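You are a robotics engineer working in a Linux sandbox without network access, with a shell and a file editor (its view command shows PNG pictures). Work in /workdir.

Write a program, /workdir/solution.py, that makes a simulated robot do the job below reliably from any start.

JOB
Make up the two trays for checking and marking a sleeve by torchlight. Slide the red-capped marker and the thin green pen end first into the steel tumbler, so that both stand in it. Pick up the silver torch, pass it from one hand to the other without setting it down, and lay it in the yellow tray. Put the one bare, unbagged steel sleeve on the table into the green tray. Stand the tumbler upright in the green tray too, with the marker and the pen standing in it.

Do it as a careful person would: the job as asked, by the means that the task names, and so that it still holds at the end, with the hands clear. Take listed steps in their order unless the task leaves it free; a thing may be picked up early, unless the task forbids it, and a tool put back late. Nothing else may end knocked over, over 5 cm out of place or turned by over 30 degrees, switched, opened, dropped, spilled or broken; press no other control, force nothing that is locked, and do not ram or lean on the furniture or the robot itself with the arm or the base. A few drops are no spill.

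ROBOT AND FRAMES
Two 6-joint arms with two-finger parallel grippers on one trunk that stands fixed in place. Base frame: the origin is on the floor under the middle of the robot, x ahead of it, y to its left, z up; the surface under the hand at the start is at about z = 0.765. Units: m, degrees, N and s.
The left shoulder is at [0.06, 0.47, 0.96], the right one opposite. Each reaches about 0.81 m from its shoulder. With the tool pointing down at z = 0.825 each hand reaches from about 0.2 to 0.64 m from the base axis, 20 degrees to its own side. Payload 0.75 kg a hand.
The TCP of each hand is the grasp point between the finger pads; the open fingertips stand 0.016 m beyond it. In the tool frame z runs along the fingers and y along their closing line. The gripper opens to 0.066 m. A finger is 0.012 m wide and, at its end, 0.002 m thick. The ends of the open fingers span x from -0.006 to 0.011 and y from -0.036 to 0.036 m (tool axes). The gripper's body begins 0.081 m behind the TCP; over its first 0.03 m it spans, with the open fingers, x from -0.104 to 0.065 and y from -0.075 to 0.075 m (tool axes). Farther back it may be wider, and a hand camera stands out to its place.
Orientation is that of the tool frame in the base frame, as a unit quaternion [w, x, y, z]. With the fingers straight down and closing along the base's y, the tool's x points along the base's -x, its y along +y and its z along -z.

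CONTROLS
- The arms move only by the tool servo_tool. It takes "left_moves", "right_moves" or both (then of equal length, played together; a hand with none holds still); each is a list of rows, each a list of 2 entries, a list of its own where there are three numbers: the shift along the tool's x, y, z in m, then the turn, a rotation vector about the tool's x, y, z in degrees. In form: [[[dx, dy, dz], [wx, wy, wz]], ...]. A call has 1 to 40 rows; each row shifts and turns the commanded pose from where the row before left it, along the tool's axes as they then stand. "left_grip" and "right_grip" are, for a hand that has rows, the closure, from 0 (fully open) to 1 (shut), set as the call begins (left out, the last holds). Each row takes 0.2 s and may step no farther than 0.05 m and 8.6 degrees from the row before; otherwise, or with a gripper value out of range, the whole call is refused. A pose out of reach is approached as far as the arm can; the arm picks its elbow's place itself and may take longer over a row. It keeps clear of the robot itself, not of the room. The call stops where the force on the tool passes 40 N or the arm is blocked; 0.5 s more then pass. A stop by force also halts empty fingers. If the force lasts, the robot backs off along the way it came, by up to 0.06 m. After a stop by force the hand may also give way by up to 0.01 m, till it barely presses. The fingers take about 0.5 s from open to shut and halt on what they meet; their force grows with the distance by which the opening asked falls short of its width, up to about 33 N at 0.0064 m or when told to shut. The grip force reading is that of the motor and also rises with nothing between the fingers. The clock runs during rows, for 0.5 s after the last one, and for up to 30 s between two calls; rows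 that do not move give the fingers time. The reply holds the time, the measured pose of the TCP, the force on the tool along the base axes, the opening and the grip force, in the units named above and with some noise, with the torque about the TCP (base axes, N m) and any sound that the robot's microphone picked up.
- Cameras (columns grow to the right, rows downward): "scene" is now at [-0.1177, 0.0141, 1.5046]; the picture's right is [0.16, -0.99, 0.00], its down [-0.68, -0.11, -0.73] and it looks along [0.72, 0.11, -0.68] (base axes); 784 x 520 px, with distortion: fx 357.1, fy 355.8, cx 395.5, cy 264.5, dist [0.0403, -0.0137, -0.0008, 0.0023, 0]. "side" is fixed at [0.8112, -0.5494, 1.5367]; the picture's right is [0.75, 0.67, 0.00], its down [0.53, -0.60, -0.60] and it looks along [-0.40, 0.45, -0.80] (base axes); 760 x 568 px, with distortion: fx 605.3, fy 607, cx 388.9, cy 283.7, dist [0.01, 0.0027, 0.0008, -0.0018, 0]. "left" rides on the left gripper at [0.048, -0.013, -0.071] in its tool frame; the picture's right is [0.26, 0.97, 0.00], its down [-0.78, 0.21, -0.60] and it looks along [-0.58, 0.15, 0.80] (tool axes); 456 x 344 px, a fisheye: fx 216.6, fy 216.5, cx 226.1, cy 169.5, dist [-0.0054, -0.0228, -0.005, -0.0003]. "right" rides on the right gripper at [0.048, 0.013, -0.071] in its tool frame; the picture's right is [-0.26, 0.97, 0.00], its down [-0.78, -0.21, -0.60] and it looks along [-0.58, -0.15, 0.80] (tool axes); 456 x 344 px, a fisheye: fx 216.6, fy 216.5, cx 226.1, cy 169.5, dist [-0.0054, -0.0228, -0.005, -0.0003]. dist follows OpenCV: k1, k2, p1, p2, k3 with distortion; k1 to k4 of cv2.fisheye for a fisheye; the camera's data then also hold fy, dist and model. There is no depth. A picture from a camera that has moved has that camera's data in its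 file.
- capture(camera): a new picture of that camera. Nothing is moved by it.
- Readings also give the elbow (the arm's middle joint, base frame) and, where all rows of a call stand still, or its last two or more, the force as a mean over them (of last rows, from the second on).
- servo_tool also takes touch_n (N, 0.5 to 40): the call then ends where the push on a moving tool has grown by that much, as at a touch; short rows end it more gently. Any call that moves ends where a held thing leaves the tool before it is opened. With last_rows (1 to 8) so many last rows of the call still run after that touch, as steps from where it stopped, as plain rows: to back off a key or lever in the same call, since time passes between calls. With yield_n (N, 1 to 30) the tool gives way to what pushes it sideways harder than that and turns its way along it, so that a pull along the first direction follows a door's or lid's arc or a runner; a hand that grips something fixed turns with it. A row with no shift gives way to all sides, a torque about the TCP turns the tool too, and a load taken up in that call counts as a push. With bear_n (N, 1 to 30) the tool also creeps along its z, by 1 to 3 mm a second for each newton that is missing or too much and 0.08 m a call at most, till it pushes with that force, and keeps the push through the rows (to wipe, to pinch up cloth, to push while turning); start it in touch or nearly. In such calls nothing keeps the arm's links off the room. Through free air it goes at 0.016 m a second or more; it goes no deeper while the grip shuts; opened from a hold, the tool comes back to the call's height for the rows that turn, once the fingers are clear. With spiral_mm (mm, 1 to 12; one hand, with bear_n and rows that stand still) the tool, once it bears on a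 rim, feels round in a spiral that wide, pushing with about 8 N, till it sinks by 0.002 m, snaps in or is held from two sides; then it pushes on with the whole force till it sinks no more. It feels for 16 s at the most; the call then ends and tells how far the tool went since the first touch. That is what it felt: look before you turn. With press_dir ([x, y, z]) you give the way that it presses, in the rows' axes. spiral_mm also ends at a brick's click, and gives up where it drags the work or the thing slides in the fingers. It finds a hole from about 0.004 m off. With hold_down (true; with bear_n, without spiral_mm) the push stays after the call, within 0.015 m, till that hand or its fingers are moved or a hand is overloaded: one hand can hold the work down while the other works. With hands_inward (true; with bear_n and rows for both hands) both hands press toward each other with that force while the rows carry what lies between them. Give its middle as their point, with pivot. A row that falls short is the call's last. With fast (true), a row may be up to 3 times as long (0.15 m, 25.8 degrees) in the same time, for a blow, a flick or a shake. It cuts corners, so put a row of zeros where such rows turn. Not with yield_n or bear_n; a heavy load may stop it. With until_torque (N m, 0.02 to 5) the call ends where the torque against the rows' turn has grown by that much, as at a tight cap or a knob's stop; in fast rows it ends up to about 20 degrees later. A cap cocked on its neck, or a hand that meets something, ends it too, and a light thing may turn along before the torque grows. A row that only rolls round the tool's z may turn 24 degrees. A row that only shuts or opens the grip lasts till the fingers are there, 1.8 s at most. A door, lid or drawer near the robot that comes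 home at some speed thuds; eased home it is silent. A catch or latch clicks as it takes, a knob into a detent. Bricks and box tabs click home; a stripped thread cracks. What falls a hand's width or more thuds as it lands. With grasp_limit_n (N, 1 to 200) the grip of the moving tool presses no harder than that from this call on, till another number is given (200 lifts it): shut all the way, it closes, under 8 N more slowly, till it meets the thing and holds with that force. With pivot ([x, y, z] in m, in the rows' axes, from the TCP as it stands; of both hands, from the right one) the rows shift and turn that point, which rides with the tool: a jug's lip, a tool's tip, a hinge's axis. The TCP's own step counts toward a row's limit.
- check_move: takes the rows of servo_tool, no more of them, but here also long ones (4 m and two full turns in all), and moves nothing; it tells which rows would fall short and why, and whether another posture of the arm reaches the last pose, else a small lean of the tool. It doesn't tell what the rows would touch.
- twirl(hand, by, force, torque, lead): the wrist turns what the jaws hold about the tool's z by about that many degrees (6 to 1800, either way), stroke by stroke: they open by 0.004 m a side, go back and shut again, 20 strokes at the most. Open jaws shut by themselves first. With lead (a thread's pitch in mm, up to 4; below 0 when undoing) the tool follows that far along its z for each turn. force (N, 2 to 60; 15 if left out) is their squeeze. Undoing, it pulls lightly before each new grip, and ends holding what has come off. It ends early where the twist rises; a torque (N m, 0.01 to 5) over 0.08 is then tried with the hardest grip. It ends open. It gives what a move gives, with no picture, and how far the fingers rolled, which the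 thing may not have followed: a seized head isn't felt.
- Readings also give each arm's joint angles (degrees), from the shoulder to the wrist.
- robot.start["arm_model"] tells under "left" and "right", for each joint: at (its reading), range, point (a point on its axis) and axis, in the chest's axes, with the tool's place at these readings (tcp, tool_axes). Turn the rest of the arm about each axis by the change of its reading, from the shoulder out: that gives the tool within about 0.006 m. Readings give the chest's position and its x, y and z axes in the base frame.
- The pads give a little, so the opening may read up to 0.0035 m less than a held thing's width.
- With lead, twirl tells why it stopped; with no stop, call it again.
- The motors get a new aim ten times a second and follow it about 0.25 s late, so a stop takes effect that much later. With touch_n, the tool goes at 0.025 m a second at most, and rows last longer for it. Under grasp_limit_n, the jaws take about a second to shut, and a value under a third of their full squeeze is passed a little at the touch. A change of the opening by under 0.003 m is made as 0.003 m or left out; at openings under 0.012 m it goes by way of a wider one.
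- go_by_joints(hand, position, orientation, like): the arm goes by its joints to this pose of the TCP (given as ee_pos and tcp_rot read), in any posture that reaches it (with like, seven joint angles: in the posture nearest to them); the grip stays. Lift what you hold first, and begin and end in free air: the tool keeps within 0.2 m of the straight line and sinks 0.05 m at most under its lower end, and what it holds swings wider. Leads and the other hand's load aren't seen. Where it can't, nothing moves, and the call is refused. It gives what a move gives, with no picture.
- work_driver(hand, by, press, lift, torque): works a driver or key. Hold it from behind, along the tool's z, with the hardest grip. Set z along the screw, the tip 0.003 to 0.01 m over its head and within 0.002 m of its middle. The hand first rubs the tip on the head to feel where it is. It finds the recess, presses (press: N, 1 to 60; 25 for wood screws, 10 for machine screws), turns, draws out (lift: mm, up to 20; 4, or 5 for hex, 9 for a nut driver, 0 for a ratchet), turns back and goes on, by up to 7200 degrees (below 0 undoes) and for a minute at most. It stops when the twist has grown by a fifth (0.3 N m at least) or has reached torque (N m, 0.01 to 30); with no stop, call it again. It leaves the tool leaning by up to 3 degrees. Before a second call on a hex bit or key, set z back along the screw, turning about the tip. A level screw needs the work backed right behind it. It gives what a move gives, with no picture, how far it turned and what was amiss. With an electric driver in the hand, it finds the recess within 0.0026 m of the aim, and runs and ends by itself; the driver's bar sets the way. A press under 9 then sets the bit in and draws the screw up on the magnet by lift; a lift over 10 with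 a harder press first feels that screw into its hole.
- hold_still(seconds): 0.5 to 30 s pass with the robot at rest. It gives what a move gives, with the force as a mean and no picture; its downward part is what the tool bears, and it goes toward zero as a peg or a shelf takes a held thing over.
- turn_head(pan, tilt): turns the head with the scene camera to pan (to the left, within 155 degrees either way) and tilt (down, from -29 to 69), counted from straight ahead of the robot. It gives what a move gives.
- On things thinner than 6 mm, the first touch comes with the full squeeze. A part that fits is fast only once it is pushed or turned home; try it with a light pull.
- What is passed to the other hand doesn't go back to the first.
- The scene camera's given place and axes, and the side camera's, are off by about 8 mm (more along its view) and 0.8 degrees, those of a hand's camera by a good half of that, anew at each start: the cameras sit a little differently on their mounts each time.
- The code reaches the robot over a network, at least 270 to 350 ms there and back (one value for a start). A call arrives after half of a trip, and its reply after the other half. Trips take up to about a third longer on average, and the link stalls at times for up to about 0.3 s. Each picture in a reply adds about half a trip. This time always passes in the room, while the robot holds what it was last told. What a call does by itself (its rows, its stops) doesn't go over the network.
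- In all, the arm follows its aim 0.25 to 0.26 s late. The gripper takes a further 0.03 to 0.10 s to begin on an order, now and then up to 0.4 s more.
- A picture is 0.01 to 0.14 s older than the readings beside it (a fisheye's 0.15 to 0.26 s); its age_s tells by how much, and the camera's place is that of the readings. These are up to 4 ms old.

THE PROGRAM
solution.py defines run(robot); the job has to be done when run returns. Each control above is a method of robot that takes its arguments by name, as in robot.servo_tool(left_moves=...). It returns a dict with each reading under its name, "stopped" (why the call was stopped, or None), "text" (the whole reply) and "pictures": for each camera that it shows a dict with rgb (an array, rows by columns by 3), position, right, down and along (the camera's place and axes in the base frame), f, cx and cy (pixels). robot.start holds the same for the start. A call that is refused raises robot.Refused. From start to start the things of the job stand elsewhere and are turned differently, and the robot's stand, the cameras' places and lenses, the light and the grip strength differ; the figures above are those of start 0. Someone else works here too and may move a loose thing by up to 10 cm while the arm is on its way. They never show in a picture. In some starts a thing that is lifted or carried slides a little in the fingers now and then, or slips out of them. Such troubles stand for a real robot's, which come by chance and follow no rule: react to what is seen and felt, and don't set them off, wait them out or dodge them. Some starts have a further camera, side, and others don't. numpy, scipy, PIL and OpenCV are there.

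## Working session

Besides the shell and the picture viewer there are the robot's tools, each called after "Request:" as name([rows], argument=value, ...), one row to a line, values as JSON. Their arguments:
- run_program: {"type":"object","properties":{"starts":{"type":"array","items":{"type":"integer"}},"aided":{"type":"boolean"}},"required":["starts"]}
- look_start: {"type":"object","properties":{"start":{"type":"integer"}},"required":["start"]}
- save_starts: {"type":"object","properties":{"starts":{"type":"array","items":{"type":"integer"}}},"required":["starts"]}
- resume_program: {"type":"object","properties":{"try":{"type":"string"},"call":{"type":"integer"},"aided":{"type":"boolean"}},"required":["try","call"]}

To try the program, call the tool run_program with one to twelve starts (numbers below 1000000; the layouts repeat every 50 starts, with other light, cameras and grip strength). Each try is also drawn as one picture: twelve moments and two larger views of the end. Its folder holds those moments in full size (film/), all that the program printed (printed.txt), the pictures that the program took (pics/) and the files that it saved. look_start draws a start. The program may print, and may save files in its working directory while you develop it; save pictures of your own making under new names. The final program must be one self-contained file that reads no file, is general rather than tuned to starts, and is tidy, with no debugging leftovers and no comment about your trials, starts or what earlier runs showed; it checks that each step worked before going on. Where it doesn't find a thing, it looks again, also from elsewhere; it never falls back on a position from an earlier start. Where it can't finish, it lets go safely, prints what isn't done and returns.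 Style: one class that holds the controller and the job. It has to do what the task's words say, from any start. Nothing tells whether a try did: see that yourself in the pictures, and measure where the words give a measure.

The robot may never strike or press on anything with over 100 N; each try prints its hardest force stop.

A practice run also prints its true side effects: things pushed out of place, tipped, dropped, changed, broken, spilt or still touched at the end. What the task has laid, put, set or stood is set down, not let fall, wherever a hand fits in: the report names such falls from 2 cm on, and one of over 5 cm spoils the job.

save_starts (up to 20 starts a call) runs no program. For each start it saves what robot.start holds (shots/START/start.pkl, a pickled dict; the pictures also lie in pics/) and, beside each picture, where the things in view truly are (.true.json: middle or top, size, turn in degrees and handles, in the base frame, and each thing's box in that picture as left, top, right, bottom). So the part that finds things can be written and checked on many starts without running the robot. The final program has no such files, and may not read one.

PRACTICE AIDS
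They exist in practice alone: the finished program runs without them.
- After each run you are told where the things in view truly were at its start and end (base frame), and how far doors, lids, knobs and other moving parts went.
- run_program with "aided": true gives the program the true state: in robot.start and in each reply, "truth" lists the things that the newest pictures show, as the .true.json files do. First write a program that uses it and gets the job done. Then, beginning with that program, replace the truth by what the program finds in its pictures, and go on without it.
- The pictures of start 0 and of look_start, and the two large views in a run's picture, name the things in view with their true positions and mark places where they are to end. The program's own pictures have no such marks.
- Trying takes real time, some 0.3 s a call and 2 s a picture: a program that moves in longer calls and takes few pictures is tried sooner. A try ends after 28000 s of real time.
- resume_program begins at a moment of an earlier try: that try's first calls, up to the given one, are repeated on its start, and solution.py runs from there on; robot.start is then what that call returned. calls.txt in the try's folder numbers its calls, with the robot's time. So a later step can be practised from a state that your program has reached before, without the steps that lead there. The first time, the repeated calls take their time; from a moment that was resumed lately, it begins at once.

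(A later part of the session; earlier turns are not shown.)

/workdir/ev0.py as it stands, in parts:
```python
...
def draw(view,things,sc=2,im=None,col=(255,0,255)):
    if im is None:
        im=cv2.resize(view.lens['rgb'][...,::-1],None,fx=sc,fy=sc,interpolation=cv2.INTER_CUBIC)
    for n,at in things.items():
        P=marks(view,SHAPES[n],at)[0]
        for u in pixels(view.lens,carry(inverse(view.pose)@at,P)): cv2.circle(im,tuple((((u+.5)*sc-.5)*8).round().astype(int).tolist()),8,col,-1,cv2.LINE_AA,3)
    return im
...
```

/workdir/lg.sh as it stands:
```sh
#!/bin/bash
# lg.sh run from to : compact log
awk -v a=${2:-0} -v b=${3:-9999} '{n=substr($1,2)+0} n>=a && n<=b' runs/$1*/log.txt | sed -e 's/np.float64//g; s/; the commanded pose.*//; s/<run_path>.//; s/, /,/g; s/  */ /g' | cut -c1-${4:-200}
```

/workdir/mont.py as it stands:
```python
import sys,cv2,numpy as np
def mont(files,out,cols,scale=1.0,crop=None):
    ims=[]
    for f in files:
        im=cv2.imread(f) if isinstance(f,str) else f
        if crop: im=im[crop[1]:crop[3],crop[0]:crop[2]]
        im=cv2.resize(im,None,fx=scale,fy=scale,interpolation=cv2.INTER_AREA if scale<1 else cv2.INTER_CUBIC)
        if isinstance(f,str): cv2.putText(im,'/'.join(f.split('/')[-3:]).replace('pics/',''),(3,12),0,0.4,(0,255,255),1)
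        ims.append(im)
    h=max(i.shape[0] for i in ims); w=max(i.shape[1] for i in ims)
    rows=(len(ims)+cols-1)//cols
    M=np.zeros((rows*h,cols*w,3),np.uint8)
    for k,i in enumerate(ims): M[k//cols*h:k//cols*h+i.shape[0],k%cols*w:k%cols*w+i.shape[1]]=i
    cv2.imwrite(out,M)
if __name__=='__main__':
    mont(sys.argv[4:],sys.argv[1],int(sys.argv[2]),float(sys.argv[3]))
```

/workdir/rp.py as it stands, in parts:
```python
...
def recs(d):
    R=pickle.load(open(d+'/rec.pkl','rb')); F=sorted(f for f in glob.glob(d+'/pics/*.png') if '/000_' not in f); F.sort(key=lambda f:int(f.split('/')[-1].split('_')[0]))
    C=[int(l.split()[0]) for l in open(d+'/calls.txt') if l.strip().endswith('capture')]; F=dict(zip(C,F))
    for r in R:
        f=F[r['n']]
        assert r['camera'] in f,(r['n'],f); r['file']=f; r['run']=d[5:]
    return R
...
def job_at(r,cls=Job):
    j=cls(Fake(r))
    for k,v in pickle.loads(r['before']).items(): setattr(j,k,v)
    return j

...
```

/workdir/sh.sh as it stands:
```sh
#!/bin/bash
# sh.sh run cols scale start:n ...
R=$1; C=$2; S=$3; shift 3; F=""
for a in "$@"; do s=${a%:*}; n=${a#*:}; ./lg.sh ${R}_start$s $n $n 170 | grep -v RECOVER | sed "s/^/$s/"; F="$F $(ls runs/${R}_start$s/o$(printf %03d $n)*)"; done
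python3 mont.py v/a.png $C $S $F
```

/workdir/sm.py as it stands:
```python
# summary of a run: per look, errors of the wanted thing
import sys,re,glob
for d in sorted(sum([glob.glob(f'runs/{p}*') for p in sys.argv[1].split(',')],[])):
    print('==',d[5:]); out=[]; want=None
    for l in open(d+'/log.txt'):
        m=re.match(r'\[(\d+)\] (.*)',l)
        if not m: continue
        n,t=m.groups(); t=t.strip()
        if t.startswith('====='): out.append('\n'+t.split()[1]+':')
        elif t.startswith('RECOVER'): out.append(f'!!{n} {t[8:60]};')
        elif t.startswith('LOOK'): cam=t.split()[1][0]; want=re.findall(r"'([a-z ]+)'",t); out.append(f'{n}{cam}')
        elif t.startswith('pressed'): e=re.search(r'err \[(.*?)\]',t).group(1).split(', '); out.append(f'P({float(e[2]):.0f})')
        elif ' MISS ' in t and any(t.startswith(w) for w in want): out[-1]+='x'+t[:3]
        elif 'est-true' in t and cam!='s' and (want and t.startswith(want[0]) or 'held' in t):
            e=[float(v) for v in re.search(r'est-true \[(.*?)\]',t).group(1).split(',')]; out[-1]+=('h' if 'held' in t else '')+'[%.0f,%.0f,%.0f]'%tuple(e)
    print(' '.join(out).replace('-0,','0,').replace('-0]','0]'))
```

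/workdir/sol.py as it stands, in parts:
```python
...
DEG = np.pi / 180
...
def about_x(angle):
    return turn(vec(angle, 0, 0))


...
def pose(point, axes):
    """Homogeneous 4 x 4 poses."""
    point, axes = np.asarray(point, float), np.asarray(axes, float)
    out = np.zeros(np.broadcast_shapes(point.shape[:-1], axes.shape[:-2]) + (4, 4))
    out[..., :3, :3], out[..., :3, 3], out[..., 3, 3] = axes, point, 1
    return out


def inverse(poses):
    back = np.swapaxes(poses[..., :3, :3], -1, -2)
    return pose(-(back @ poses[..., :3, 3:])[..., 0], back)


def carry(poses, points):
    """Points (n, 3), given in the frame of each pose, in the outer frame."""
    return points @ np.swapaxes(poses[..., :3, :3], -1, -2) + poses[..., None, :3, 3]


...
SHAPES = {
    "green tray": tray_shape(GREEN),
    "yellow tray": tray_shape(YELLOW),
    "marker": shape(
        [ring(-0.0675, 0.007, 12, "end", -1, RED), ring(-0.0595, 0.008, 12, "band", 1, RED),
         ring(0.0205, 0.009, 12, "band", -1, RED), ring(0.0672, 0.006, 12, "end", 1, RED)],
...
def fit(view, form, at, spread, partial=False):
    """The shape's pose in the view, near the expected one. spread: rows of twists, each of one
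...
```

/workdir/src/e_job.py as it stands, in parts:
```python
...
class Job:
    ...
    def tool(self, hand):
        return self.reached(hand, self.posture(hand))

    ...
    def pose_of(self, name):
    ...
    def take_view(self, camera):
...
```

```bash
cd /workdir && python3 tg.py 011,012 tumbler; grep -h "plan_pick.*tumbler" runs/010_start62/log.txt | head -2 | cut -c1-200
```

```text
011_start50 174 r tilt  -42 w 0.016 F 32.8  ed to 0.016 m on the tumbler
011_start50 188 r tilt   42 w 0.0144 F 33.0  ed to 0.014 m on the tumbler
011_start50 202 r tilt  -42 w 0.0051 F 32.9  4.7 <t5 [-3,-4,1]> 4.7 4.7 4.7
011_start50 220 l tilt  -22 w 0.0191 F 33.1  ed to 0.019 m on the tumbler
011_start50 232 l tilt  -22 w 0.0187 F 32.9  ed to 0.019 m on the tumbler
011_start50 244 l tilt  -22 w 0.0035 F 32.8  3.5 <t3 [2,3,-4]> 3.5 <t20 [1,2,-1]> 3.5 3.5 3.1 <t4 [0,3,-1]>
011_start52 183 l tilt  -33 w 0.011 F 33.2  ed to 0.011 m on the tumbler
011_start52 195 l tilt  -22 w 0.0127 F 33.2  ed to 0.013 m on the tumbler
011_start52 207 l tilt  -22 w 0.004 F 33.2  3.7 <t4 [-3,4,-3]> 3.7 <t1 [-2,4,-2]> 3.7 3.7 3.2 <t5 [-2,3,-3]>
012_start51 125 l tilt  -22 w 0.003 F 32.8  3.0 <t2 [2,5,0]> 3.0 <t1 [0,3,-2]> 3.0 3.0 3.0
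012_start53 123 r tilt  -33 w 0.004 F 32.9  4.0 <t1 [2,-2,1]> 4.0 4.0 4.0
012_start53 143 l tilt  -10 w 0.0152 F 33.8  ed to 0.015 m on the tumbler
012_start53 155 l tilt    0 w 0.0023 F 33.1  2.3 <t1 [3,4,2]> 2.3 <t2 [4,3,3]> 2.3 2.3 2.3
012_start54 169 l tilt  -33 w 0.0043 F 32.1  2.0 <t38 [12,-37,34]> 2.0 <t37 [29,-34,30]> 2.0 2.0 2.0
012_start55 145 l tilt  -42 w 0.0046 F 33.1  4.5 <t3 [-10,3,-1]> 4.5 <t16 [-1,0,0]> 4.5 <t5 [0,-2,-2]>  does not see the green tray
012_start56 174 l tilt  -10 w 0.0042 F 19.6  3.8 <t3 [1,4,0]> 3.8 <t1 [-1,4,0]> 3.8 3.8 3.8
012_start57 151 r tilt  -42 w 0.0049 F 32.6  4.6 <t3 [0,-1,0]> 4.6 4.6 4.6
012_start57 172 l tilt    0 w 0.0035 F 33.1  3.5 <t1 [-2,1,-4]> 3.5 <t4 [1,4,1]> 3.5 3.5 3.5
012_start60 128 l tilt  -22 w 0.0043 F 21.0  4.3 <t2 [1,4,1]> 4.2 <t2 [2,2,-1]> 4.2 4.1 4.1
012_start61 124 l tilt  -22 w 0.0125 F 32.6  ed to 0.013 m on the tumbler
012_start61 136 l tilt  -22 w 0.004 F 33.1  2.7 <t6 [2,5,0]> 2.7 <t2 [-1,4,1]> 2.7 2.7 2.7
012_start62 119 l tilt  -42 w 0.0062 F 19.8  0.0 pose is now the measured one
012_start63 125 l tilt  -22 w 0.0036 F 26.1  3.6 <t2 [8,6,0]> 3.6 <t1 [7,6,0]> 3.6 3.6 3.6
[5] plan_pick left marker tumbler None
[5] plan_pick right marker tumbler (np.float64(4.12), 'gap', np.float64(0.036), 'z', [0.03, 0.31, -0.95])
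```

```bash
cd /workdir && python3 sm.py 012_start51,012_start55,012_start56,012_start57,012_start58,012_start60 | cut -c1-520 | grep -v '^$' | awk '/^==/{c=0} {c++} c<=7'
```

```text
== 012_start51
4s 5sxpen 7s 
marker: 9s 11r[3,-2,0] 13r[1,-1,0] P(1) 21rh[1,0,2] 23rh[4,-2,2][0,0,0] P(2) 32s 
pen: 33s 35r[2,1,0] 37r[1,2,0] P(1) 45rh[-1,1,0] 47r[-1,2,0]h[2,3,2] P(3) 56s 
torch: 57s 59l[-1,4,-3] 61l[-2,3,-3] P(0) 66lh[-2,3,0] 68lh[-4,2,5] 70rh[-2,2,3] P(-0) 79rh[-1,-3,0] 81r[4,7,0]h[-3,-8,6] P(15) 91s 
sleeve: 92s 94l[-1,3,0] 96l[0,3,0] P(-0) 103lh[0,4,2] 105l[3,4,0]h[-2,4,1] P(1) 115s 
tumbler: 116s 118l[1,6,0] 120l[1,6,0] P(0) 127lh[2,5,0] 129l[2,4,0]h[0,3,-2] P(0) 139s 140s
== 012_start55
4s 
marker: 5s 7r[3,-1,0] 9r[2,0,0] P(-1) 14rh[2,1,1] 16rh[3,-1,2][2,1,0] P(4) 26s 
pen: 27s 29r[5,-2,0] 31r[5,-2,0] P(0) 39rh[4,-1,0] 41r[2,2,0]h[2,0,2] P(25) !!45 the pen met something on its way down; 49s 52r[0,1,0]h[5,0,0] P(13) 62sxpen 64l[0,0,0]xpen 66l[0,0,0]xpen 68sxpen 70sxpen 72s 
torch: 74s 76l[1,-1,-3] 78l[0,0,-3] P(2) 85lh[-1,0,-2] 87lh[3,-2,1] 89rh[4,-1,-2] P(-2) 97rh[4,-5,1] 99r[6,-2,0]h[5,-3,2] P(6) 109s 
sleeve: 110s 112l[3,-1,0] 114l[2,0,0] P(0) 119lh[2,1,1] !!120 the left hand was stopped in row 3 (left hand): the ; 123s 125l[6,0,0]h[0,0,1] P(1) 135s 
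tumbler: 136s 138l[1,2,0] 140l[1,2,0] P(-1) 147lh[-10,3,-1] 149lxgreh[-1,0,0] 151lxgreh[0,-2,-2] !!151 the left hand does not see the green tray; 153s 155l[4,1,0]h[3,3,-1] P(-2) 164s 165s 
== 012_start56
4s 
marker: 5s 7r[15,1,0] 9r[12,1,0] P(2) 15rh[9,-3,1] 18rh[6,1,4][10,-1,0] P(5) 28s 
pen: 29s 31l[-1,2,0] 33l[0,1,0] P(-0) !!39 the left hand was stopped in row 9 (left hand): the ; 43s 46l[2,-1,1] 48l[0,-2,1] P(2) 56lh[-1,-3,4] 59l[3,0,0]xpen 61l[2,2,0]xpen !!61 the left hand does not see the pen; 64s 66l[2,1,0]xpen 68l[1,2,0]xpen !!68 the left hand does not see the pen; 71s P(3) 79s 82l[0,-1,1] 84l[0,0,1] P(1) 92lh[0,0,1] 95l[-1,2,0]h[2,1,1] P(1) 104s 
torch: 105s 107l[0,0,-3] 109l[0,-1,-3] P(1) 116lh[-2,0,-1] 119lh[1,-5,-2] 121rh[2,-4,-2] P(-2) 131rh[0,-5,0] 133r[6,0,0]h[-3,-2,5] P(6) 143s 
sleeve: 144s 146l[-2,1,0] 148l[1,0,0] P(1) 155lh[0,2,2] 157l[2,3,0]h[0,3,1] P(-0) 166s 
tumbler: 167s 169l[1,2,0] 171l[2,3,0] P(2) 176lh[1,4,0] 178l[4,3,0]h[-1,4,0] P(-0) 188s 189s 
== 012_start57
4s 
marker: 5s 7r[2,-1,0] 9r[-1,0,0] P(2) !!13 the right hand closed to 0.000 m on the marker; 17s 20r[2,-2,0] 22r[2,-1,0] P(-0) 29rh[1,1,1] 31rh[-1,-1,0][0,1,0] P(1) 40s 
pen: 41s 43r[3,-1,0] 45r[3,0,0] P(1) 53rh[3,0,1] 55r[0,2,0]h[6,0,-2] P(2) 64sxpen 66r[0,1,0] 
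torch: 68s 70l[1,-1,-3] 72l[-2,-2,-3] P(-0) 79lh[-4,0,-1] 82lh[-9,1,-4] 84rh[-2,-2,0] P(-0) 94rh[-2,-4,0] 96r[7,0,0]h[-4,-2,8] P(8) 106s 
sleeve: 107s 109l[2,0,0] 111l[2,0,0] P(-3) 116lh[1,1,0] !!117 the left hand was stopped in row 10 (left hand): the; 121sxsle 122sxsle 124sxsle 126sxsle 128lxsle 130lxsle 132lxsle 135rxsle 137rxsle 139rxsle 
tumbler: 142s 144r[2,1,0] 146r[2,1,0] P(0) 153rh[0,-1,0] P(1) 162s 165l[0,0,0] 167l[-2,0,0] 169l[-2,1,0] P(-1) 174lh[-2,1,-4] 176l[4,4,0]h[1,4,1] P(0) 186s 187s 189l[1,4,0] 191sxsle 193sxsle 195sxsle 197lxsle 199lxsle 201lxsle 204rxsle 206rxsle 208rxsle 
== 012_start58
4s 
marker: 5s 7r[5,2,0] 9r[4,1,0] P(-2) 16rh[1,-4,0] 19rh[-2,3,2][-3,5,0] P(2) 28s 
pen: 29s 31r[-2,5,0] 33r[-1,6,0] P(0) 40rh[-2,5,0] 42r[-3,2,0]h[0,3,1] P(2) 52s 54lxpen 56lxpen !!56 the pen is not where it was; 60s 62lxpen 64lxpen !!64 the pen is not where it was; 68s 70lxpen 72lxpen !!72 the pen is not where it was; 76s 78lxpen 80lxpen !!80 the pen is not where it was; 84s 86lxpen 88lxpen !!88 the pen is not where it was; 92s 94lxpen 96lxpen !!96 the pen is not where it was; 100s 102lxpen 104lxpen !!104 the pen is not where it was; 108s 110lxpen 112lxpen !!112 the pen is not where it was; 116s
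torch: 132s 134l[-2,5,-3] 136l[-1,5,-3] P(-0) 143lh[-2,4,0] 145lh[-2,1,7] 148rh[-1,-2,3] P(-1) 157rh[-3,-5,-2] 159r[0,-5,0]h[2,2,6] P(5) 169s 
sleeve: 170s 172l[-5,-1,0] 174l[-2,0,0] P(2) 181lh[3,14,43] !!182 the left hand was stopped in row 1 (left hand): the ; 186s 189l[-2,0,0] 191l[-1,-1,0] P(2) 198lh[-3,0,4] 200l[1,0,0]h[-1,1,2] P(2) 210s 
tumbler: 211s 213l[-71,151,20] 215l[-64,157,20] 217lxtum 219lxtum !!219 the tumbler is not where it was; 223s 225l[-61,185,20] 227lxtum 229l[-65,187,20] P(-0) !!234 the left hand closed to 0.000 m on the tumbler; 238s 241l[-69,152,20] 243l[-63,159,20] 245lxtum 247lxtum !!247 the tumbler is not where it was; 251s 253l[-65,154,20] 255lxtum 257lxtum !!257 the tumbler is not where it was; 261s 263l[-68,151,20] 265lxtum 267lxtum !!267 the tumbler is not where it was; 271s 273l[-66,151,20] 275lxtum 277lxtum !!277 the tum
== 012_start60
4s 
marker: 5s 7r[5,-3,0] 9r[2,-2,0] P(2) 15rh[1,-1,1] 17rh[5,-3,1][4,-2,0] P(2) 26s 
pen: 27s 29r[6,-1,0] 31r[6,-1,0] P(1) 39rh[5,-1,0] 41r[4,-2,0]h[6,1,2] P(2) 50s 
torch: 51s 53l[2,0,-3] 55l[2,0,-3] P(-0) 62lh[1,0,-2] 64lh[2,-2,1] 67rh[2,-1,1] P(-0) 76rh[0,-5,1] 78rxyelh[3,-1,9] 80r[11,-3,0]h[1,1,11] P(9) 90s 
sleeve: 91s 93l[3,0,0] 95l[4,0,0] P(0) 102lh[1,3,1] !!103 the left hand was stopped in row 3 (left hand): the ; 106s 108l[5,2,0]h[3,2,2] P(0) 118s 
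tumbler: 119s 121l[2,2,0] 123l[2,4,0] P(-0) 130lh[1,4,1] 132l[4,2,0]h[2,2,-1] P(-0) 141s 142s 
```

```bash
cd /workdir && for s in 51 53 54 55 56 57 58 59 60 61 62 63; do echo -n "$s: "; grep -h "tumbler .*est-true" runs/012_start$s/log.txt | awk '{n=$1; t=$0; sub(/.*tilt /,"",t); t=t+0; if (t>10 && !d) {printf "tipped at %s ", n; d=1}}'; echo; done; ./lg.sh 012_start58 42 54 200; ./lg.sh 012_start58 126 133 200 | grep -v plan_pick;
```

```text
51: 
53: 
54: tipped at [171] 
55: tipped at [149] 
56: 
57: 
58: tipped at [210] 
59: tipped at [49] 
60: 
61: 
62: tipped at [124] 
63: 
[42] LOOK right ('tumbler','pen') d [-3.7,3.4,-1.8] e [-0.7,2.3,1.1]
[42] marker ok [] 5.56 est-true [-1.5,10.6,-0.3] tilt 110
[42] tumbler ok [(0.64,0.94,1.5)] est-true [-2.6,1.8,-0.5] tilt 0
[42] torch ok [(0.65,0.61,1.0)] est-true [-5.7,9.2,-3.3] tilt 0
[42] pen ok [(0.55,0.49,1.4)] est-true [0.2,2.7,1.2] tilt 92 held [45.3,-0.2,28.5] axis [0.951,0.002,0.309]
[44] travel right [0.496,0.015,1.0] err [-0.4,0.4,-0.5] [0.5,0.6,-0.0] q [63.0,43.0,64.0,-83.0,59.0,100.0] F [-9.6,-18.9,1.1] w 0.0086 32.9
[45] slide right [0.496,0.015,0.988] err [0.1,-0.4,-0.0] [0.2,-0.0,-0.1] q [63.0,44.0,65.0,-85.0,59.0,103.0] F [1.0,3.9,4.8] w 0.0086 33.0
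[46] slide right [0.496,0.015,0.89] err [1.0,-0.1,2.1] [-0.1,-0.1,0.0] q [63.0,53.0,67.0,-92.0,59.0,115.0] F [-6.2,-9.3,5.2] w 0.0086 33.4
[46] pressed right [0.496,0.015,0.89] err [1.0,-0.1,2.1] [-0.1,-0.1,0.0] q [63.0,53.0,67.0,-92.0,59.0,115.0] F [-6.2,-9.3,5.2] w 0.0086 33.4
[47] GONE? tumbler False 0.56 [(0.76,1.6)]
[48] grip right 0.036 -> 0.0358 0.1 F [3.5,4.9,-0.6]
[49] slide right [0.43,0.013,0.908] err [0.1,-1.1,-6.3] [-0.7,0.1,0.1] q [70.0,47.0,78.0,-90.0,65.0,120.0] F [8.3,18.7,-9.6] w 0.0358 0.0
[50] grip right 0.066 -> 0.0656 0.1 F [0.8,1.3,0.2]
[51] travel right [0.28,-0.47,1.06] err [-3.0,1.6,11.2] [-0.3,-1.3,-0.0] q [0.0,-29.0,115.0,1.0,91.0,-2.0] F [11.1,0.9,4.1] w 0.0656 0.0
[52] LOOK scene ('pen','tumbler') d [-10.4,1.5,1.4] e [0.1,-1.1,-0.3]
[52] green tray ok [(0.87,1.0,0.6)] 
[52] yellow tray ok [(0.79,1.0,1.6)] est-true [1.9,-1.6,0.5] tilt 0
[52] marker ok [] 7.79 est-true [-3.3,11.0,-1.7] tilt 107
[52] tumbler ok [(0.66,1.0,0.8)] est-true [-3.2,4.8,-0.5] tilt 0
[52] torch ok [(0.37,1.0,0.5)] est-true [-7.7,9.1,-3.3] tilt 0
[52] sleeve ok [(0.49,1.0,0.3)] est-true [-3.7,2.8,0.5] tilt 0
[52] pen ok [(0.24,1.0,1.2),(0.34,1.0,0.3),(0.26,1.0,0.5),(0.35,1.0,0.1)] 0.21 est-true [69.2,256.2,-66.0] tilt 102
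[52] plan_pick left pen tumbler (3.79,'gap',0.036,'z',[0.31,0.0,-0.95],'x',[0.95,0.01,0.31])
[52] plan_pick right pen tumbler None
[52] plan_pick left pen tumbler (3.79,'gap',0.036,'z',[0.31,0.0,-0.95],'x',[0.95,0.01,0.31])
[53] travel left [0.514,0.269,0.923] err [-1.2,-0.5,-13.1] [-0.0,2.1,-0.0] q [-27.0,22.0,90.0,9.0,54.0,148.0] F [-11.1,5.6,1.2] w 0.0659 0.0
[54] LOOK left ('pen',) d [-0.1,3.2,3.9] e [-0.3,-2.0,-2.0]
[54] green tray ok [(0.92,0.72,1.3)] est-true [-1.5,4.6,0.5] tilt 0
[54] marker ok [] 5.67 est-true [0.1,7.7,-0.8] tilt 107
[54] tumbler ok [(0.36,1.0,1.5)] est-true [-3.1,2.6,-0.5] tilt 0
[54] torch ok [(0.43,1.0,1.7)] est-true [-7.0,6.7,-3.3] tilt 0
[54] pen MISS [(-0.11,1.0,3.5),(0.23,0.59,0.7),(0.23,1.0,0.6),(0.06,0.9,0.6)] est-true [69.6,253.2,-66.0] tilt 102
[126] LOOK left ('pen',) d [0.2,-0.6,6.7] e [0.8,-2.3,-1.6]
[126] green tray ok [(0.91,0.57,0.4)] est-true [-0.6,2.8,0.5] tilt 0
[126] marker ok [] 7.12 est-true [0.6,6.9,-0.8] tilt 107
[126] tumbler ok [(0.45,0.88,1.0)] est-true [-2.5,1.8,-0.5] tilt 0
[126] torch ok [(0.41,1.0,1.7)] est-true [-5.6,4.6,-3.3] tilt 0
[126] pen MISS [(-0.13,1.0,3.5),(0.23,1.0,0.5),(0.21,0.61,0.9),(0.08,1.0,0.8)] est-true [71.5,251.6,-66.0] tilt 102
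[127] travel left [0.476,0.345,0.923] err [0.6,-1.6,-0.7] [-0.1,0.1,-0.3] q [-19.0,11.0,106.0,6.0,49.0,155.0] F [14.7,-5.9,-1.0] w 0.0659 0.1
[128] LOOK left ('pen',) d [-0.2,-0.1,5.6] e [1.0,-2.4,-1.5]
[128] green tray ok [(0.82,0.83,0.8)] est-true [-0.6,2.7,0.5] tilt 0
[128] marker MISS [] est-true [0.8,6.8,-0.8] tilt 107
[128] pen MISS [(0.14,1.0,2.9),(0.19,0.6,1.4),(0.12,1.0,0.4),(0.2,0.84,0.6)] est-true [71.5,251.6,-66.0] tilt 102
[128] RECOVER the pen is not where it was
[129] grip left 0.066 -> 0.0659 0.2 F [14.3,-5.4,-1.7]
[130] slide left [0.461,0.343,0.969] err [-1.1,0.6,-0.0] [0.2,0.2,0.3] q [-20.0,5.0,104.0,6.0,57.0,155.0] F [2.4,1.3,-9.1] w 0.0659 0.2
[130] ===== torch 742 91 449.4
[131] travel left [0.28,0.47,1.06] err [-1.3,-0.4,3.6] [-0.1,-1.0,-0.1] q [1.0,-26.0,114.0,-2.0,93.0,0.0] F [12.3,-0.2,4.0] w 0.0659 0.0
[132] LOOK scene ('torch','yellow tray') d [-9.6,-1.2,0.2] e [0.0,-1.2,-0.4]
[132] green tray ok [(0.84,0.79,0.9)] 
[132] yellow tray ok [(0.79,1.0,0.7)] est-true [2.0,-5.8,0.5] tilt 0
[132] marker ok [] 7.52 est-true [1.0,6.6,-0.8] tilt 107
[132] tumbler ok [(0.66,1.0,0.5)] est-true [-2.1,1.5,-0.5] tilt 0
[132] torch ok [(0.4,1.0,0.6)] est-true [-6.4,4.5,-3.3] tilt 0
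[132] sleeve ok [(0.49,1.0,0.3)] est-true [-2.7,-1.1,0.5] tilt 0
[132] pen ok [(0.32,1.0,0.3)] est-true [71.1,251.7,-66.0] tilt 102
[133] travel left [0.362,0.131,0.935] err [-0.1,1.3,-4.6] [-0.2,0.9,0.2] q [-49.0,23.0,84.0,0.0,76.0,-91.0] F [-11.0,13.6,-1.0] w 0.0659 0.1
```

```bash
cd /workdir && ./lg.sh 012_start55 114 125 200 | grep -v "ok \["; ./lg.sh 012_start60 97 104 200 | grep -v "ok \["; ./lg.sh 012_start57 112 121 200 | grep -v "ok \["
```

```text
[114] LOOK left ('sleeve',) d [5.4,7.0,-1.1] e [-2.5,2.5,2.5]
[114] plan_pick left sleeve green tray (2.85,'gap',0.034,'z',[0.33,-0.18,-0.93],'x',[-0.81,0.46,-0.37])
[115] slide left [0.507,0.04,0.826] err [1.1,-0.2,0.3] [-0.1,-0.2,-0.3] q [-47.0,49.0,60.0,12.0,49.0,-20.0] F [-17.4,18.1,2.6] w 0.0334 0.0
[116] slide left [0.519,0.034,0.794] err [-1.5,1.4,0.1] [-0.0,-0.1,0.2] q [-47.0,54.0,57.0,12.0,48.0,-21.0] F [-19.5,19.8,4.1] w 0.0334 0.1
[116] pressed left [0.519,0.034,0.794] err [-1.5,1.4,0.1] [-0.0,-0.1,0.2] q [-47.0,54.0,57.0,12.0,48.0,-21.0] F [-19.5,19.8,4.1] w 0.0334 0.1
[117] grip left 0 -> 0.0118 32.7 F [-20.3,20.3,3.6]
[118] slide left [0.518,0.035,0.844] err [-3.4,4.9,-30.5] [2.4,2.3,0.0] q [-47.0,54.0,53.0,11.0,55.0,-20.0] F [10.4,-11.2,-17.6] w 0.0118 33.4
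[119] LOOK left () d [5.4,6.9,-1.2] e [-2.6,2.5,2.4]
[119] green tray MISS [(0.33,0.36,0.5)] est-true [4.7,1.3,0.5] tilt 0
[119] marker MISS [] est-true [6.1,1.7,-0.5] tilt 105
[119] pen MISS [] est-true [-5.0,-0.7,1.3] tilt 102
[120] travel left [0.492,0.086,0.931] err [18.7,-44.0,-122.1] [3.0,3.5,-14.8] q [-47.0,53.0,54.0,11.0,55.0,-19.0] F [-12.7,13.3,-2.4] w 0.0118 33.2
[120] RECOVER the left hand was stopped in row 3 (left hand): the force on the tool passed its limit at 40 N (the readings are from after the stop)
[121] slide left [0.511,0.042,0.846] err [-1.8,1.9,-15.3] [1.0,0.9,-0.2] q [-47.0,52.0,52.0,11.0,60.0,-18.0] F [-0.8,2.8,-14.3] w 0.0118 33.1
[122] travel left [0.28,0.47,1.06] err [-5.8,0.5,4.9] [-1.4,-2.6,0.5] q [-0.0,-29.0,116.0,3.0,91.0,0.0] F [14.0,-1.4,3.0] w 0.0118 33.1
[123] LOOK scene ('green tray',) d [-26.0,-4.7,3.0] e [0.1,-0.9,-0.7]
[123] pen MISS [] 1.85 est-true [-4.9,-0.7,1.3] tilt 102
[124] travel left [0.459,0.123,0.931] err [-1.9,0.6,-8.8] [0.6,1.3,-0.1] q [-45.0,24.0,86.0,9.0,50.0,-16.0] F [-13.4,14.6,-4.4] w 0.0118 33.2
[125] LOOK left ('green tray','sleeve') d [2.4,6.0,-0.3] e [-2.8,2.1,2.7]
[125] marker MISS [] est-true [6.4,1.5,-0.5] tilt 105
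[125] pen MISS [] est-true [-4.7,-0.8,1.3] tilt 102
[97] travel left [0.447,-0.023,0.845] err [-0.7,0.9,1.3] [-0.2,0.1,0.1] q [-51.0,41.0,74.0,2.0,32.0,-10.0] F [2.0,-2.7,5.4] w 0.034 0.1
[98] slide left [0.457,-0.032,0.824] err [-0.4,0.0,-2.1] [0.1,-0.2,-0.1] q [-51.0,46.0,69.0,2.0,32.0,-10.0] F [-12.0,14.4,3.7] w 0.034 0.0
[99] slide left [0.47,-0.046,0.795] err [-0.4,-1.1,0.5] [-0.0,0.1,-0.2] q [-51.0,53.0,62.0,1.0,33.0,-9.0] F [-15.8,16.7,4.1] w 0.034 0.0
[99] pressed left [0.47,-0.046,0.795] err [-0.4,-1.1,0.5] [-0.0,0.1,-0.2] q [-51.0,53.0,62.0,1.0,33.0,-9.0] F [-15.8,16.7,4.1] w 0.034 0.0
[100] grip left 0 -> 0.012 21.3 F [-11.2,12.2,4.1]
[101] slide left [0.47,-0.047,0.845] err [-5.2,9.7,-46.5] [3.7,2.2,0.4] q [-51.0,53.0,60.0,1.0,39.0,-8.0] F [16.5,-20.9,-24.1] w 0.012 20.9
[102] LOOK left () d [-3.1,-6.0,-3.4] e [1.8,-3.1,-0.8]
[102] marker MISS [] 0.0 est-true [1.5,4.6,-0.7] tilt 89
[102] pen MISS [] 0.0 est-true [8.3,2.4,-1.2] tilt 105
[103] travel left [0.526,0.087,0.933] err [-63.2,-123.1,-135.3] [0.9,2.4,-45.6] q [-51.0,53.0,60.0,0.0,39.0,-7.0] F [-0.2,0.7,-1.0] w 0.012 21.0
[103] RECOVER the left hand was stopped in row 3 (left hand): the force on the tool passed its limit at 40 N (the readings are from after the stop)
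[104] slide left [0.463,-0.036,0.846] err [-2.3,5.2,-20.1] [1.6,0.8,0.4] q [-51.0,50.0,60.0,1.0,45.0,-7.0] F [0.8,-1.7,-14.1] w 0.012 21.2
[112] slide left [0.477,0.015,0.826] err [1.6,-1.2,2.6] [-0.7,-0.6,-0.1] q [-47.0,46.0,66.0,-2.0,44.0,-2.0] F [-5.8,7.1,4.0] w 0.0338 0.0
[113] slide left [0.486,0.005,0.794] err [-1.4,1.8,-3.2] [0.2,0.1,0.4] q [-47.0,52.0,62.0,-2.0,44.0,-2.0] F [-14.6,16.6,2.9] w 0.0338 0.0
[113] pressed left [0.486,0.005,0.794] err [-1.4,1.8,-3.2] [0.2,0.1,0.4] q [-47.0,52.0,62.0,-2.0,44.0,-2.0] F [-14.6,16.6,2.9] w 0.0338 0.0
[114] grip left 0 -> 0.0119 33.0 F [-3.2,2.5,4.7]
[115] slide left [0.485,0.006,0.84] err [-4.5,4.8,-16.7] [1.8,1.3,-0.1] q [-47.0,49.0,59.0,-2.0,51.0,-2.0] F [-0.7,-0.4,-13.1] w 0.0119 33.1
[116] LOOK left () d [1.0,-1.6,-1.6] e [2.5,-1.8,0.1]
[117] travel left [0.5,0.126,0.93] err [0.3,-4.3,10.0] [-1.5,-0.9,-0.4] q [-38.0,27.0,78.0,-1.0,52.0,-8.0] F [-9.0,6.8,-4.5] w 0.0 25.8
[117] RECOVER the left hand was stopped in row 10 (left hand): the held thing left the tool
[118] grip left 0.02 -> 0.02 0.0 F [-2.5,2.2,-0.2]
[119] slide left [0.484,0.132,0.986] err [-0.6,0.7,-5.8] [0.6,0.5,0.1] q [-39.0,21.0,79.0,-1.0,57.0,-8.0] F [0.1,0.1,-8.7] w 0.02 0.1
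[120] travel left [0.28,0.47,1.06] err [-0.8,-0.7,4.0] [-0.7,-1.7,-0.5] q [2.0,-28.0,117.0,-4.0,90.0,4.0] F [10.6,-1.2,5.3] w 0.02 0.1
[121] LOOK scene ('sleeve','green tray') d [-13.9,-1.4,11.7] e [-0.4,-1.4,-0.3]
[121] sleeve MISS [(0.12,0.17,0.0),(0.13,0.89,1.4),(0.12,0.14,0.0),(0.07,1.0,1.0)] 
[121] pen MISS [] 1.95 est-true [-1.7,1.1,1.2] tilt 105
```

```bash
cd /workdir && ./lg.sh 012_start58 178 210 200 | grep -v "ok \[.*tray\|tray ok\|torch ok\|marker\|pen \|plan_pick"; ./sh.sh 012 3 0.6 58:181 58:200 58:204 51:81 51:85 55:149 > /dev/null
```

```text
[178] slide left [0.38,-0.004,0.793] err [3.0,-1.4,1.6] [-0.7,-0.3,-0.1] q [-56.0,50.0,62.0,3.0,60.0,-27.0] F [-6.7,9.3,4.5] w 0.0339 0.1
[178] pressed left [0.38,-0.004,0.793] err [3.0,-1.4,1.6] [-0.7,-0.3,-0.1] q [-56.0,50.0,62.0,3.0,60.0,-27.0] F [-6.7,9.3,4.5] w 0.0339 0.1
[179] grip left 0 -> 0.0115 32.8 F [-13.5,19.6,3.8]
[180] slide left [0.383,-0.005,0.844] err [-1.1,3.8,-8.4] [1.1,0.6,-0.2] q [-56.0,47.0,60.0,3.0,67.0,-27.0] F [-0.8,0.3,-8.6] w 0.0029 0.0
[181] LOOK left () d [-5.0,-6.5,1.5] e [-0.9,-2.9,-0.7]
[181] sleeve MISS [(0.24,0.68,1.5),(0.34,0.77,2.3)] est-true [2.8,14.3,43.1] tilt 0 held [9.1,-27.0,26.5] axis [-0.174,0.0,-0.985]
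[182] travel left [0.51,0.068,0.932] err [-128.2,-71.8,-94.1] [5.4,19.6,-31.2] q [-56.0,47.0,60.0,3.0,67.0,-27.0] F [5.5,-7.2,1.9] w 0.0 25.6
[182] RECOVER the left hand was stopped in row 1 (left hand): the held thing left the tool
[183] grip left 0.02 -> 0.0198 0.0 F [3.6,-4.7,0.4]
[184] slide left [0.374,0.001,0.887] err [-0.8,1.9,-8.0] [0.9,0.5,-0.1] q [-56.0,43.0,59.0,3.0,72.0,-27.0] F [1.1,1.1,-9.2] w 0.0198 0.1
[185] travel left [0.28,0.47,1.06] err [-3.3,-0.2,6.2] [-0.6,-1.3,-0.3] q [2.0,-26.0,113.0,-2.0,94.0,2.0] F [11.8,-0.9,6.2] w 0.0198 0.0
[186] LOOK scene ('sleeve','green tray') d [-9.4,-0.2,-1.4] e [0.1,-1.3,-0.6]
[186] tumbler ok [(0.67,1.0,0.4)] est-true [-1.0,0.4,-0.5] tilt 0
[186] sleeve ok [(0.34,1.0,0.2),(0.24,0.47,0.4),(0.17,0.5,0.3),(0.46,1.0,0.0)] est-true [-2.5,-1.6,0.5] tilt 0
[187] grip left 0.066 -> 0.0659 0.0 F [-2.3,0.1,-2.8]
[188] travel left [0.354,-0.004,0.94] err [5.5,0.3,-4.9] [-0.3,0.8,0.7] q [-58.0,39.0,55.0,2.0,79.0,-28.0] F [-13.3,22.2,-3.6] w 0.0659 0.1
[189] LOOK left ('sleeve',) d [-4.0,-5.1,3.4] e [-0.9,-2.8,-0.1]
[189] tumbler ok [(0.55,0.65,0.7)] est-true [-0.6,0.1,-0.5] tilt 0
[189] sleeve ok [(0.49,1.0,1.1)] est-true [-1.7,0.4,0.5] tilt 0
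[190] travel left [0.367,-0.01,0.897] err [-2.2,0.7,0.9] [0.2,-0.1,-0.2] q [-58.0,42.0,57.0,3.0,74.0,-28.0] F [1.2,-3.1,6.7] w 0.0659 0.0
[191] LOOK left ('sleeve',) d [-4.9,-5.7,2.0] e [-0.8,-3.1,-0.3]
[191] tumbler ok [(0.56,0.58,1.1)] est-true [-0.4,-0.1,-0.5] tilt 0
[191] sleeve ok [(0.46,1.0,1.2)] est-true [-1.1,-0.7,0.5] tilt 0
[192] grip left 0.034 -> 0.0339 0.0 F [2.9,-4.7,5.5]
[193] travel left [0.369,-0.011,0.852] err [-0.4,-0.7,2.2] [-0.1,0.2,-0.1] q [-57.0,46.0,59.0,2.0,69.0,-27.0] F [1.8,-3.3,6.9] w 0.0339 0.0
[194] slide left [0.372,-0.014,0.827] err [-0.1,1.8,-2.7] [0.4,0.4,0.2] q [-57.0,49.0,59.0,2.0,66.0,-27.0] F [-8.7,11.5,3.9] w 0.0339 0.3
[195] slide left [0.378,-0.017,0.793] err [1.3,-1.5,2.2] [-0.1,-0.1,-0.0] q [-57.0,53.0,57.0,3.0,63.0,-27.0] F [-13.5,19.0,2.8] w 0.0339 0.1
[195] pressed left [0.378,-0.017,0.793] err [1.3,-1.5,2.2] [-0.1,-0.1,-0.0] q [-57.0,53.0,57.0,3.0,63.0,-27.0] F [-13.5,19.0,2.8] w 0.0339 0.1
[196] grip left 0 -> 0.0115 32.9 F [-10.5,14.4,2.4]
[197] slide left [0.38,-0.019,0.845] err [-2.1,4.7,-18.3] [1.6,0.9,-0.2] q [-57.0,50.0,55.0,3.0,69.0,-27.0] F [1.7,-0.9,-13.0] w 0.0115 32.7
[198] LOOK left () d [-4.9,-7.0,1.4] e [-0.9,-3.1,-0.5]
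[198] sleeve ok [(0.6,0.56,1.3)] est-true [-2.6,-0.2,4.4] tilt 2 held [6.2,-27.8,23.8] axis [-0.169,0.008,-0.986]
[199] travel left [0.508,0.069,0.929] err [-2.3,-1.1,0.4] [-0.4,0.6,-0.1] q [-48.0,41.0,57.0,22.0,66.0,-55.0] F [6.2,-7.6,-9.2] w 0.0115 33.0
[200] LOOK left ('green tray','sleeve') d [-3.1,-8.1,4.4] e [-0.4,-3.2,-1.0]
[200] tumbler ok [(0.62,0.54,0.8)] est-true [-0.4,-0.2,-0.5] tilt 0
[200] sleeve ok [(0.67,0.56,0.4)] est-true [-1.0,1.0,1.6] tilt 19 held [6.6,-27.9,24.1] axis [-0.179,0.012,-0.984]
[201] travel left [0.539,0.147,0.849] err [2.7,0.2,11.9] [-0.8,-1.2,0.2] q [-35.0,49.0,51.0,7.0,75.0,-54.0] F [-22.8,15.6,-3.2] w 0.0115 33.7
[202] slide left [0.539,0.147,0.837] err [-0.0,-0.7,-0.1] [-0.2,-0.2,0.2] q [-36.0,51.0,52.0,7.0,73.0,-54.0] F [3.4,-1.8,2.3] w 0.0115 32.5
[203] slide left [0.539,0.147,0.791] err [-0.1,-1.5,5.4] [-0.4,-0.2,-0.3] q [-36.0,54.0,55.0,7.0,68.0,-54.0] F [-13.5,10.3,4.8] w 0.0115 32.6
[204] pressed left [0.539,0.147,0.794] err [0.0,-1.4,2.0] [-0.3,-0.2,-0.2] q [-36.0,54.0,54.0,7.0,68.0,-55.0] F [13.6,-9.5,6.6] w 0.0115 33.2
[205] GONE? green tray False 0.48 []
[206] grip left 0.034 -> 0.0336 0.0 F [8.1,-6.7,0.8]
[207] slide left [0.528,0.142,0.865] err [-0.2,-0.4,-2.2] [0.3,0.8,-0.1] q [-37.0,48.0,53.0,6.0,76.0,-54.0] F [1.9,-0.2,-8.7] w 0.0336 0.0
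[208] grip left 0.066 -> 0.0656 0.0 F [19.0,-12.6,-3.3]
[209] travel left [0.28,0.47,1.06] err [-2.9,1.5,5.8] [-0.1,-1.9,0.3] q [2.0,-27.0,114.0,-2.0,93.0,2.0] F [12.7,-0.9,5.4] w 0.0656 0.2
[210] LOOK scene ('sleeve','green tray') d [-9.0,0.2,-1.3] e [0.1,-1.3,-0.7]
[210] tumbler ok [(-0.1,1.0,0.9),(0.44,1.0,0.3),(0.41,1.0,2.3),(0.37,1.0,0.6)] est-true [-78.4,147.5,20.5] tilt 84
[210] sleeve ok [(0.76,1.0,1.3)] est-true [1.7,0.1,0.5] tilt 0
[210] ===== tumbler 1074 122 647.1ls: cannot access 'runs/012_start58/o204*': No such file or directory
ls: cannot access 'runs/012_start51/o085*': No such file or directory
```

View /workdir/v/a.png

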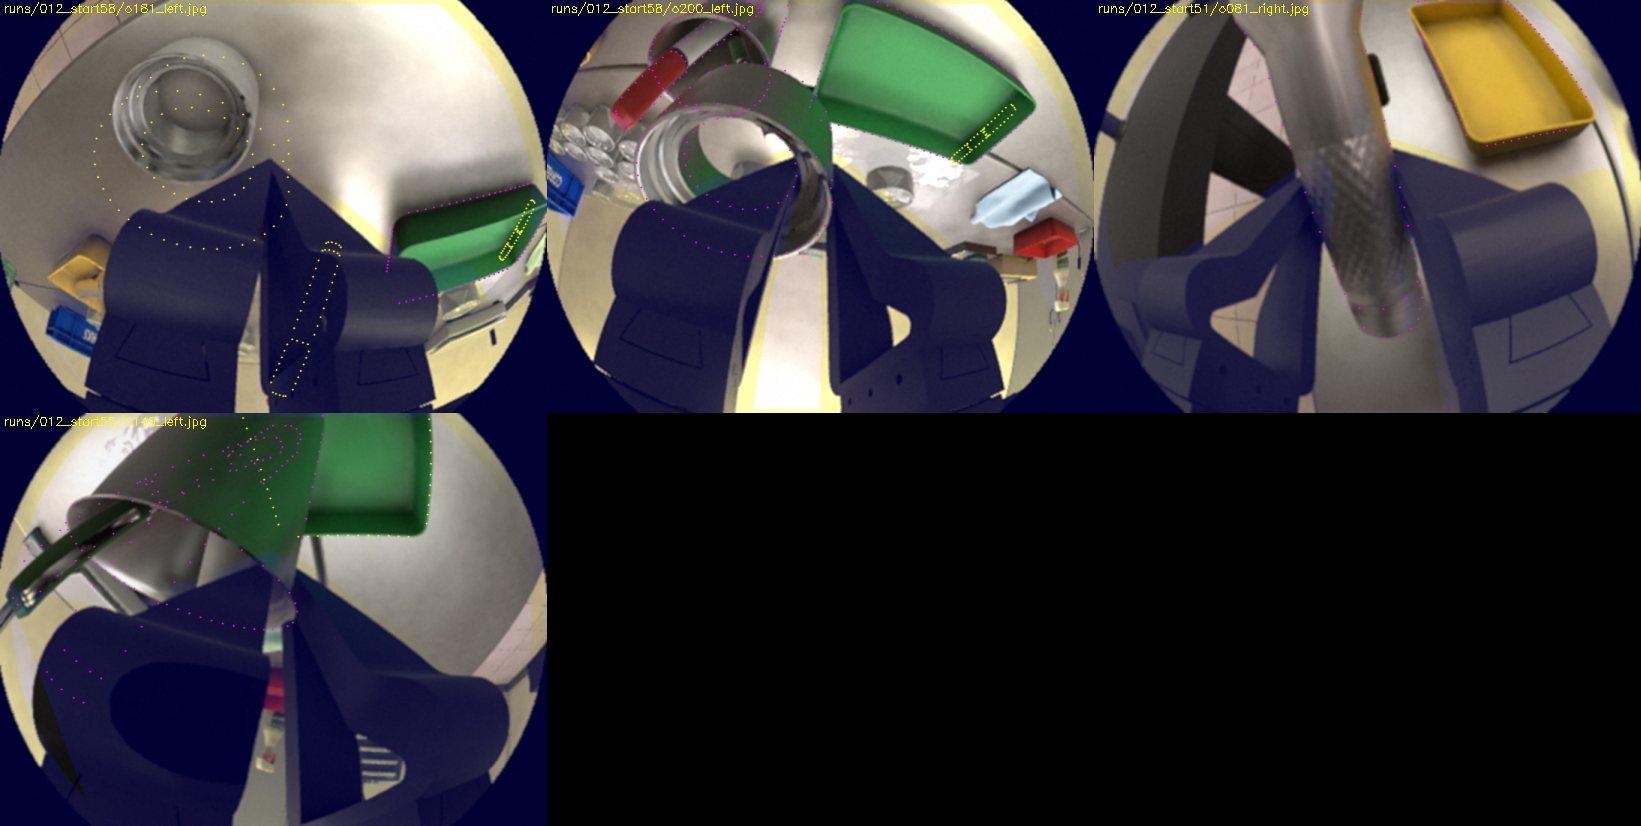

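```bash
cd /workdir && cat > t2.py <<'EOF'
from rp import *
d='runs/012_start54'
R={r['n']:r for r in recs(d)}
for n in (171,173):
    r=R[n]; j=job_at(r); v=j.take_view('left'); tool=j.tool('left'); at=j.pose_of('tumbler')
    print('before',j.held['tumbler'].pose.round(3)[:3,2:].T, 'true centre in tool',carry(inverse(tool),np.array([r['truth']['tumbler']['centre']])).round(3))
    best=None
    for a in range(-50,51,10):
      for dz in (0,.008,.016):
        at2=tool@pose((0,0,dz),np.eye(3))@pose((0,0,-.006),about_x(a*DEG))@pose((0,0,.006),np.eye(3))@job_at(R[171]).held['tumbler'].pose
        sizes=.005,.002,.004,.08,.15,.08
        spread=np.kron(np.eye(2),tool[:3,:3].T)*np.reshape(sizes,(6,1)); spread[:,:3]+=np.cross(spread[:,3:],at2[:3,3]-tool[:3,3])
        f=fit(v,SHAPES['tumbler'],at2,spread,True); c=carry(f.pose,np.array([[0,0,.0485]]))[0]-r['truth']['tumbler']['centre']
        if np.linalg.norm(c)<.012 or best is None or f.score>best[0]: print(a,dz,round(f.score,2),round(f.share,2),(c*1000).round(),(inverse(tool)@f.pose)[:3,2:].T.round(3).tolist(),carry(inverse(f.pose)@tool,np.array([[.003,0,.016]])).round(3))
        if best is None or f.score>best[0]: best=(f.score,f.pose)
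    if n==171: cv2.imwrite('v/b.png',draw(v,{'tumbler':best[1]}))
EOF
python3 t2.py; python3 mont.py v/a.png 3 0.6 v/b.png runs/012_start54/o055_left.jpg runs/012_start54/o057_left.jpg runs/012_start55/o064_left.jpg runs/012_start56/o059_left.jpg runs/012_start56/o061_left.jpg
```

```text
before [[-0.54 -0.1  -0.83]
 [ 0.06 -0.02  0.08]] true centre in tool [[0.04 0.   0.06]]
-50 0 0.38 0.62 [-15.  12.  17.] [[-0.717, -0.59, -0.373], [0.08, 0.033, 0.056]] [[0.02 0.01 0.09]]
-50 0.008 0.61 0.83 [3. 4. 0.] [[-0.376, -0.68, -0.629], [0.056, 0.041, 0.093]] [[0.03 0.01 0.1 ]]
-50 0.016 0.61 0.84 [ 3.  4. -0.] [[-0.362, -0.683, -0.635], [0.055, 0.041, 0.093]] [[0.03 0.02 0.1 ]]
-40 0 0.63 0.84 [3. 4. 1.] [[-0.37, -0.683, -0.63], [0.056, 0.041, 0.092]] [[0.03 0.01 0.1 ]]
-40 0.008 0.64 0.84 [3. 4. 0.] [[-0.362, -0.683, -0.635], [0.055, 0.041, 0.093]] [[0.03 0.02 0.1 ]]
-40 0.016 0.61 0.83 [3. 4. 0.] [[-0.372, -0.681, -0.631], [0.056, 0.041, 0.093]] [[0.03 0.02 0.1 ]]
-30 0 0.61 0.84 [2. 4. 0.] [[-0.361, -0.673, -0.646], [0.056, 0.041, 0.093]] [[0.03 0.02 0.1 ]]
-30 0.008 0.62 0.84 [3. 4. 0.] [[-0.364, -0.68, -0.636], [0.056, 0.041, 0.093]] [[0.03 0.02 0.1 ]]
-30 0.016 0.62 0.84 [3. 4. 0.] [[-0.364, -0.681, -0.635], [0.055, 0.041, 0.093]] [[0.03 0.02 0.1 ]]
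-20 0.008 0.64 0.84 [3. 4. 0.] [[-0.364, -0.68, -0.636], [0.055, 0.041, 0.093]] [[0.03 0.02 0.1 ]]
-20 0.016 0.55 0.83 [3. 4. 0.] [[-0.366, -0.673, -0.643], [0.056, 0.041, 0.093]] [[0.02 0.02 0.1 ]]
before [[-0.05 -0.13 -0.99]
 [-0.   -0.02  0.1 ]] true centre in tool [[0.04 0.01 0.06]]
-50 0 0.39 0.79 [-3. 13. 16.] [[-0.391, -0.735, -0.555], [0.058, 0.05, 0.072]] [[0.03 0.   0.09]]
-50 0.008 0.58 0.84 [2. 3. 2.] [[-0.369, -0.689, -0.624], [0.056, 0.042, 0.092]] [[0.03 0.01 0.1 ]]
-50 0.016 0.61 0.84 [2. 3. 2.] [[-0.367, -0.69, -0.624], [0.056, 0.042, 0.092]] [[0.03 0.02 0.1 ]]
-40 0 0.62 0.84 [2. 3. 3.] [[-0.368, -0.688, -0.625], [0.056, 0.042, 0.092]] [[0.03 0.01 0.1 ]]
-40 0.008 0.6 0.84 [2. 3. 2.] [[-0.368, -0.688, -0.625], [0.056, 0.042, 0.092]] [[0.03 0.02 0.1 ]]
-40 0.016 0.6 0.83 [2. 3. 2.] [[-0.37, -0.69, -0.622], [0.056, 0.042, 0.092]] [[0.03 0.02 0.1 ]]
-30 0 0.63 0.84 [2. 3. 3.] [[-0.365, -0.689, -0.626], [0.056, 0.042, 0.092]] [[0.03 0.02 0.1 ]]
-30 0.008 0.6 0.83 [2. 3. 3.] [[-0.369, -0.689, -0.624], [0.056, 0.042, 0.092]] [[0.03 0.02 0.1 ]]
-30 0.016 0.61 0.84 [2. 3. 2.] [[-0.367, -0.688, -0.626], [0.056, 0.042, 0.092]] [[0.03 0.02 0.1 ]]
-20 0.008 0.57 0.84 [2. 3. 3.] [[-0.376, -0.688, -0.621], [0.056, 0.042, 0.092]] [[0.03 0.02 0.1 ]]
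-20 0.016 0.61 0.84 [2. 3. 2.] [[-0.369, -0.687, -0.626], [0.056, 0.042, 0.092]] [[0.02 0.02 0.1 ]]
30 0 0.66 0.32 [-20. -50.  50.] [[-0.258, 0.356, -0.898], [0.043, -0.072, 0.066]] [[0.04 0.03 0.08]]
```

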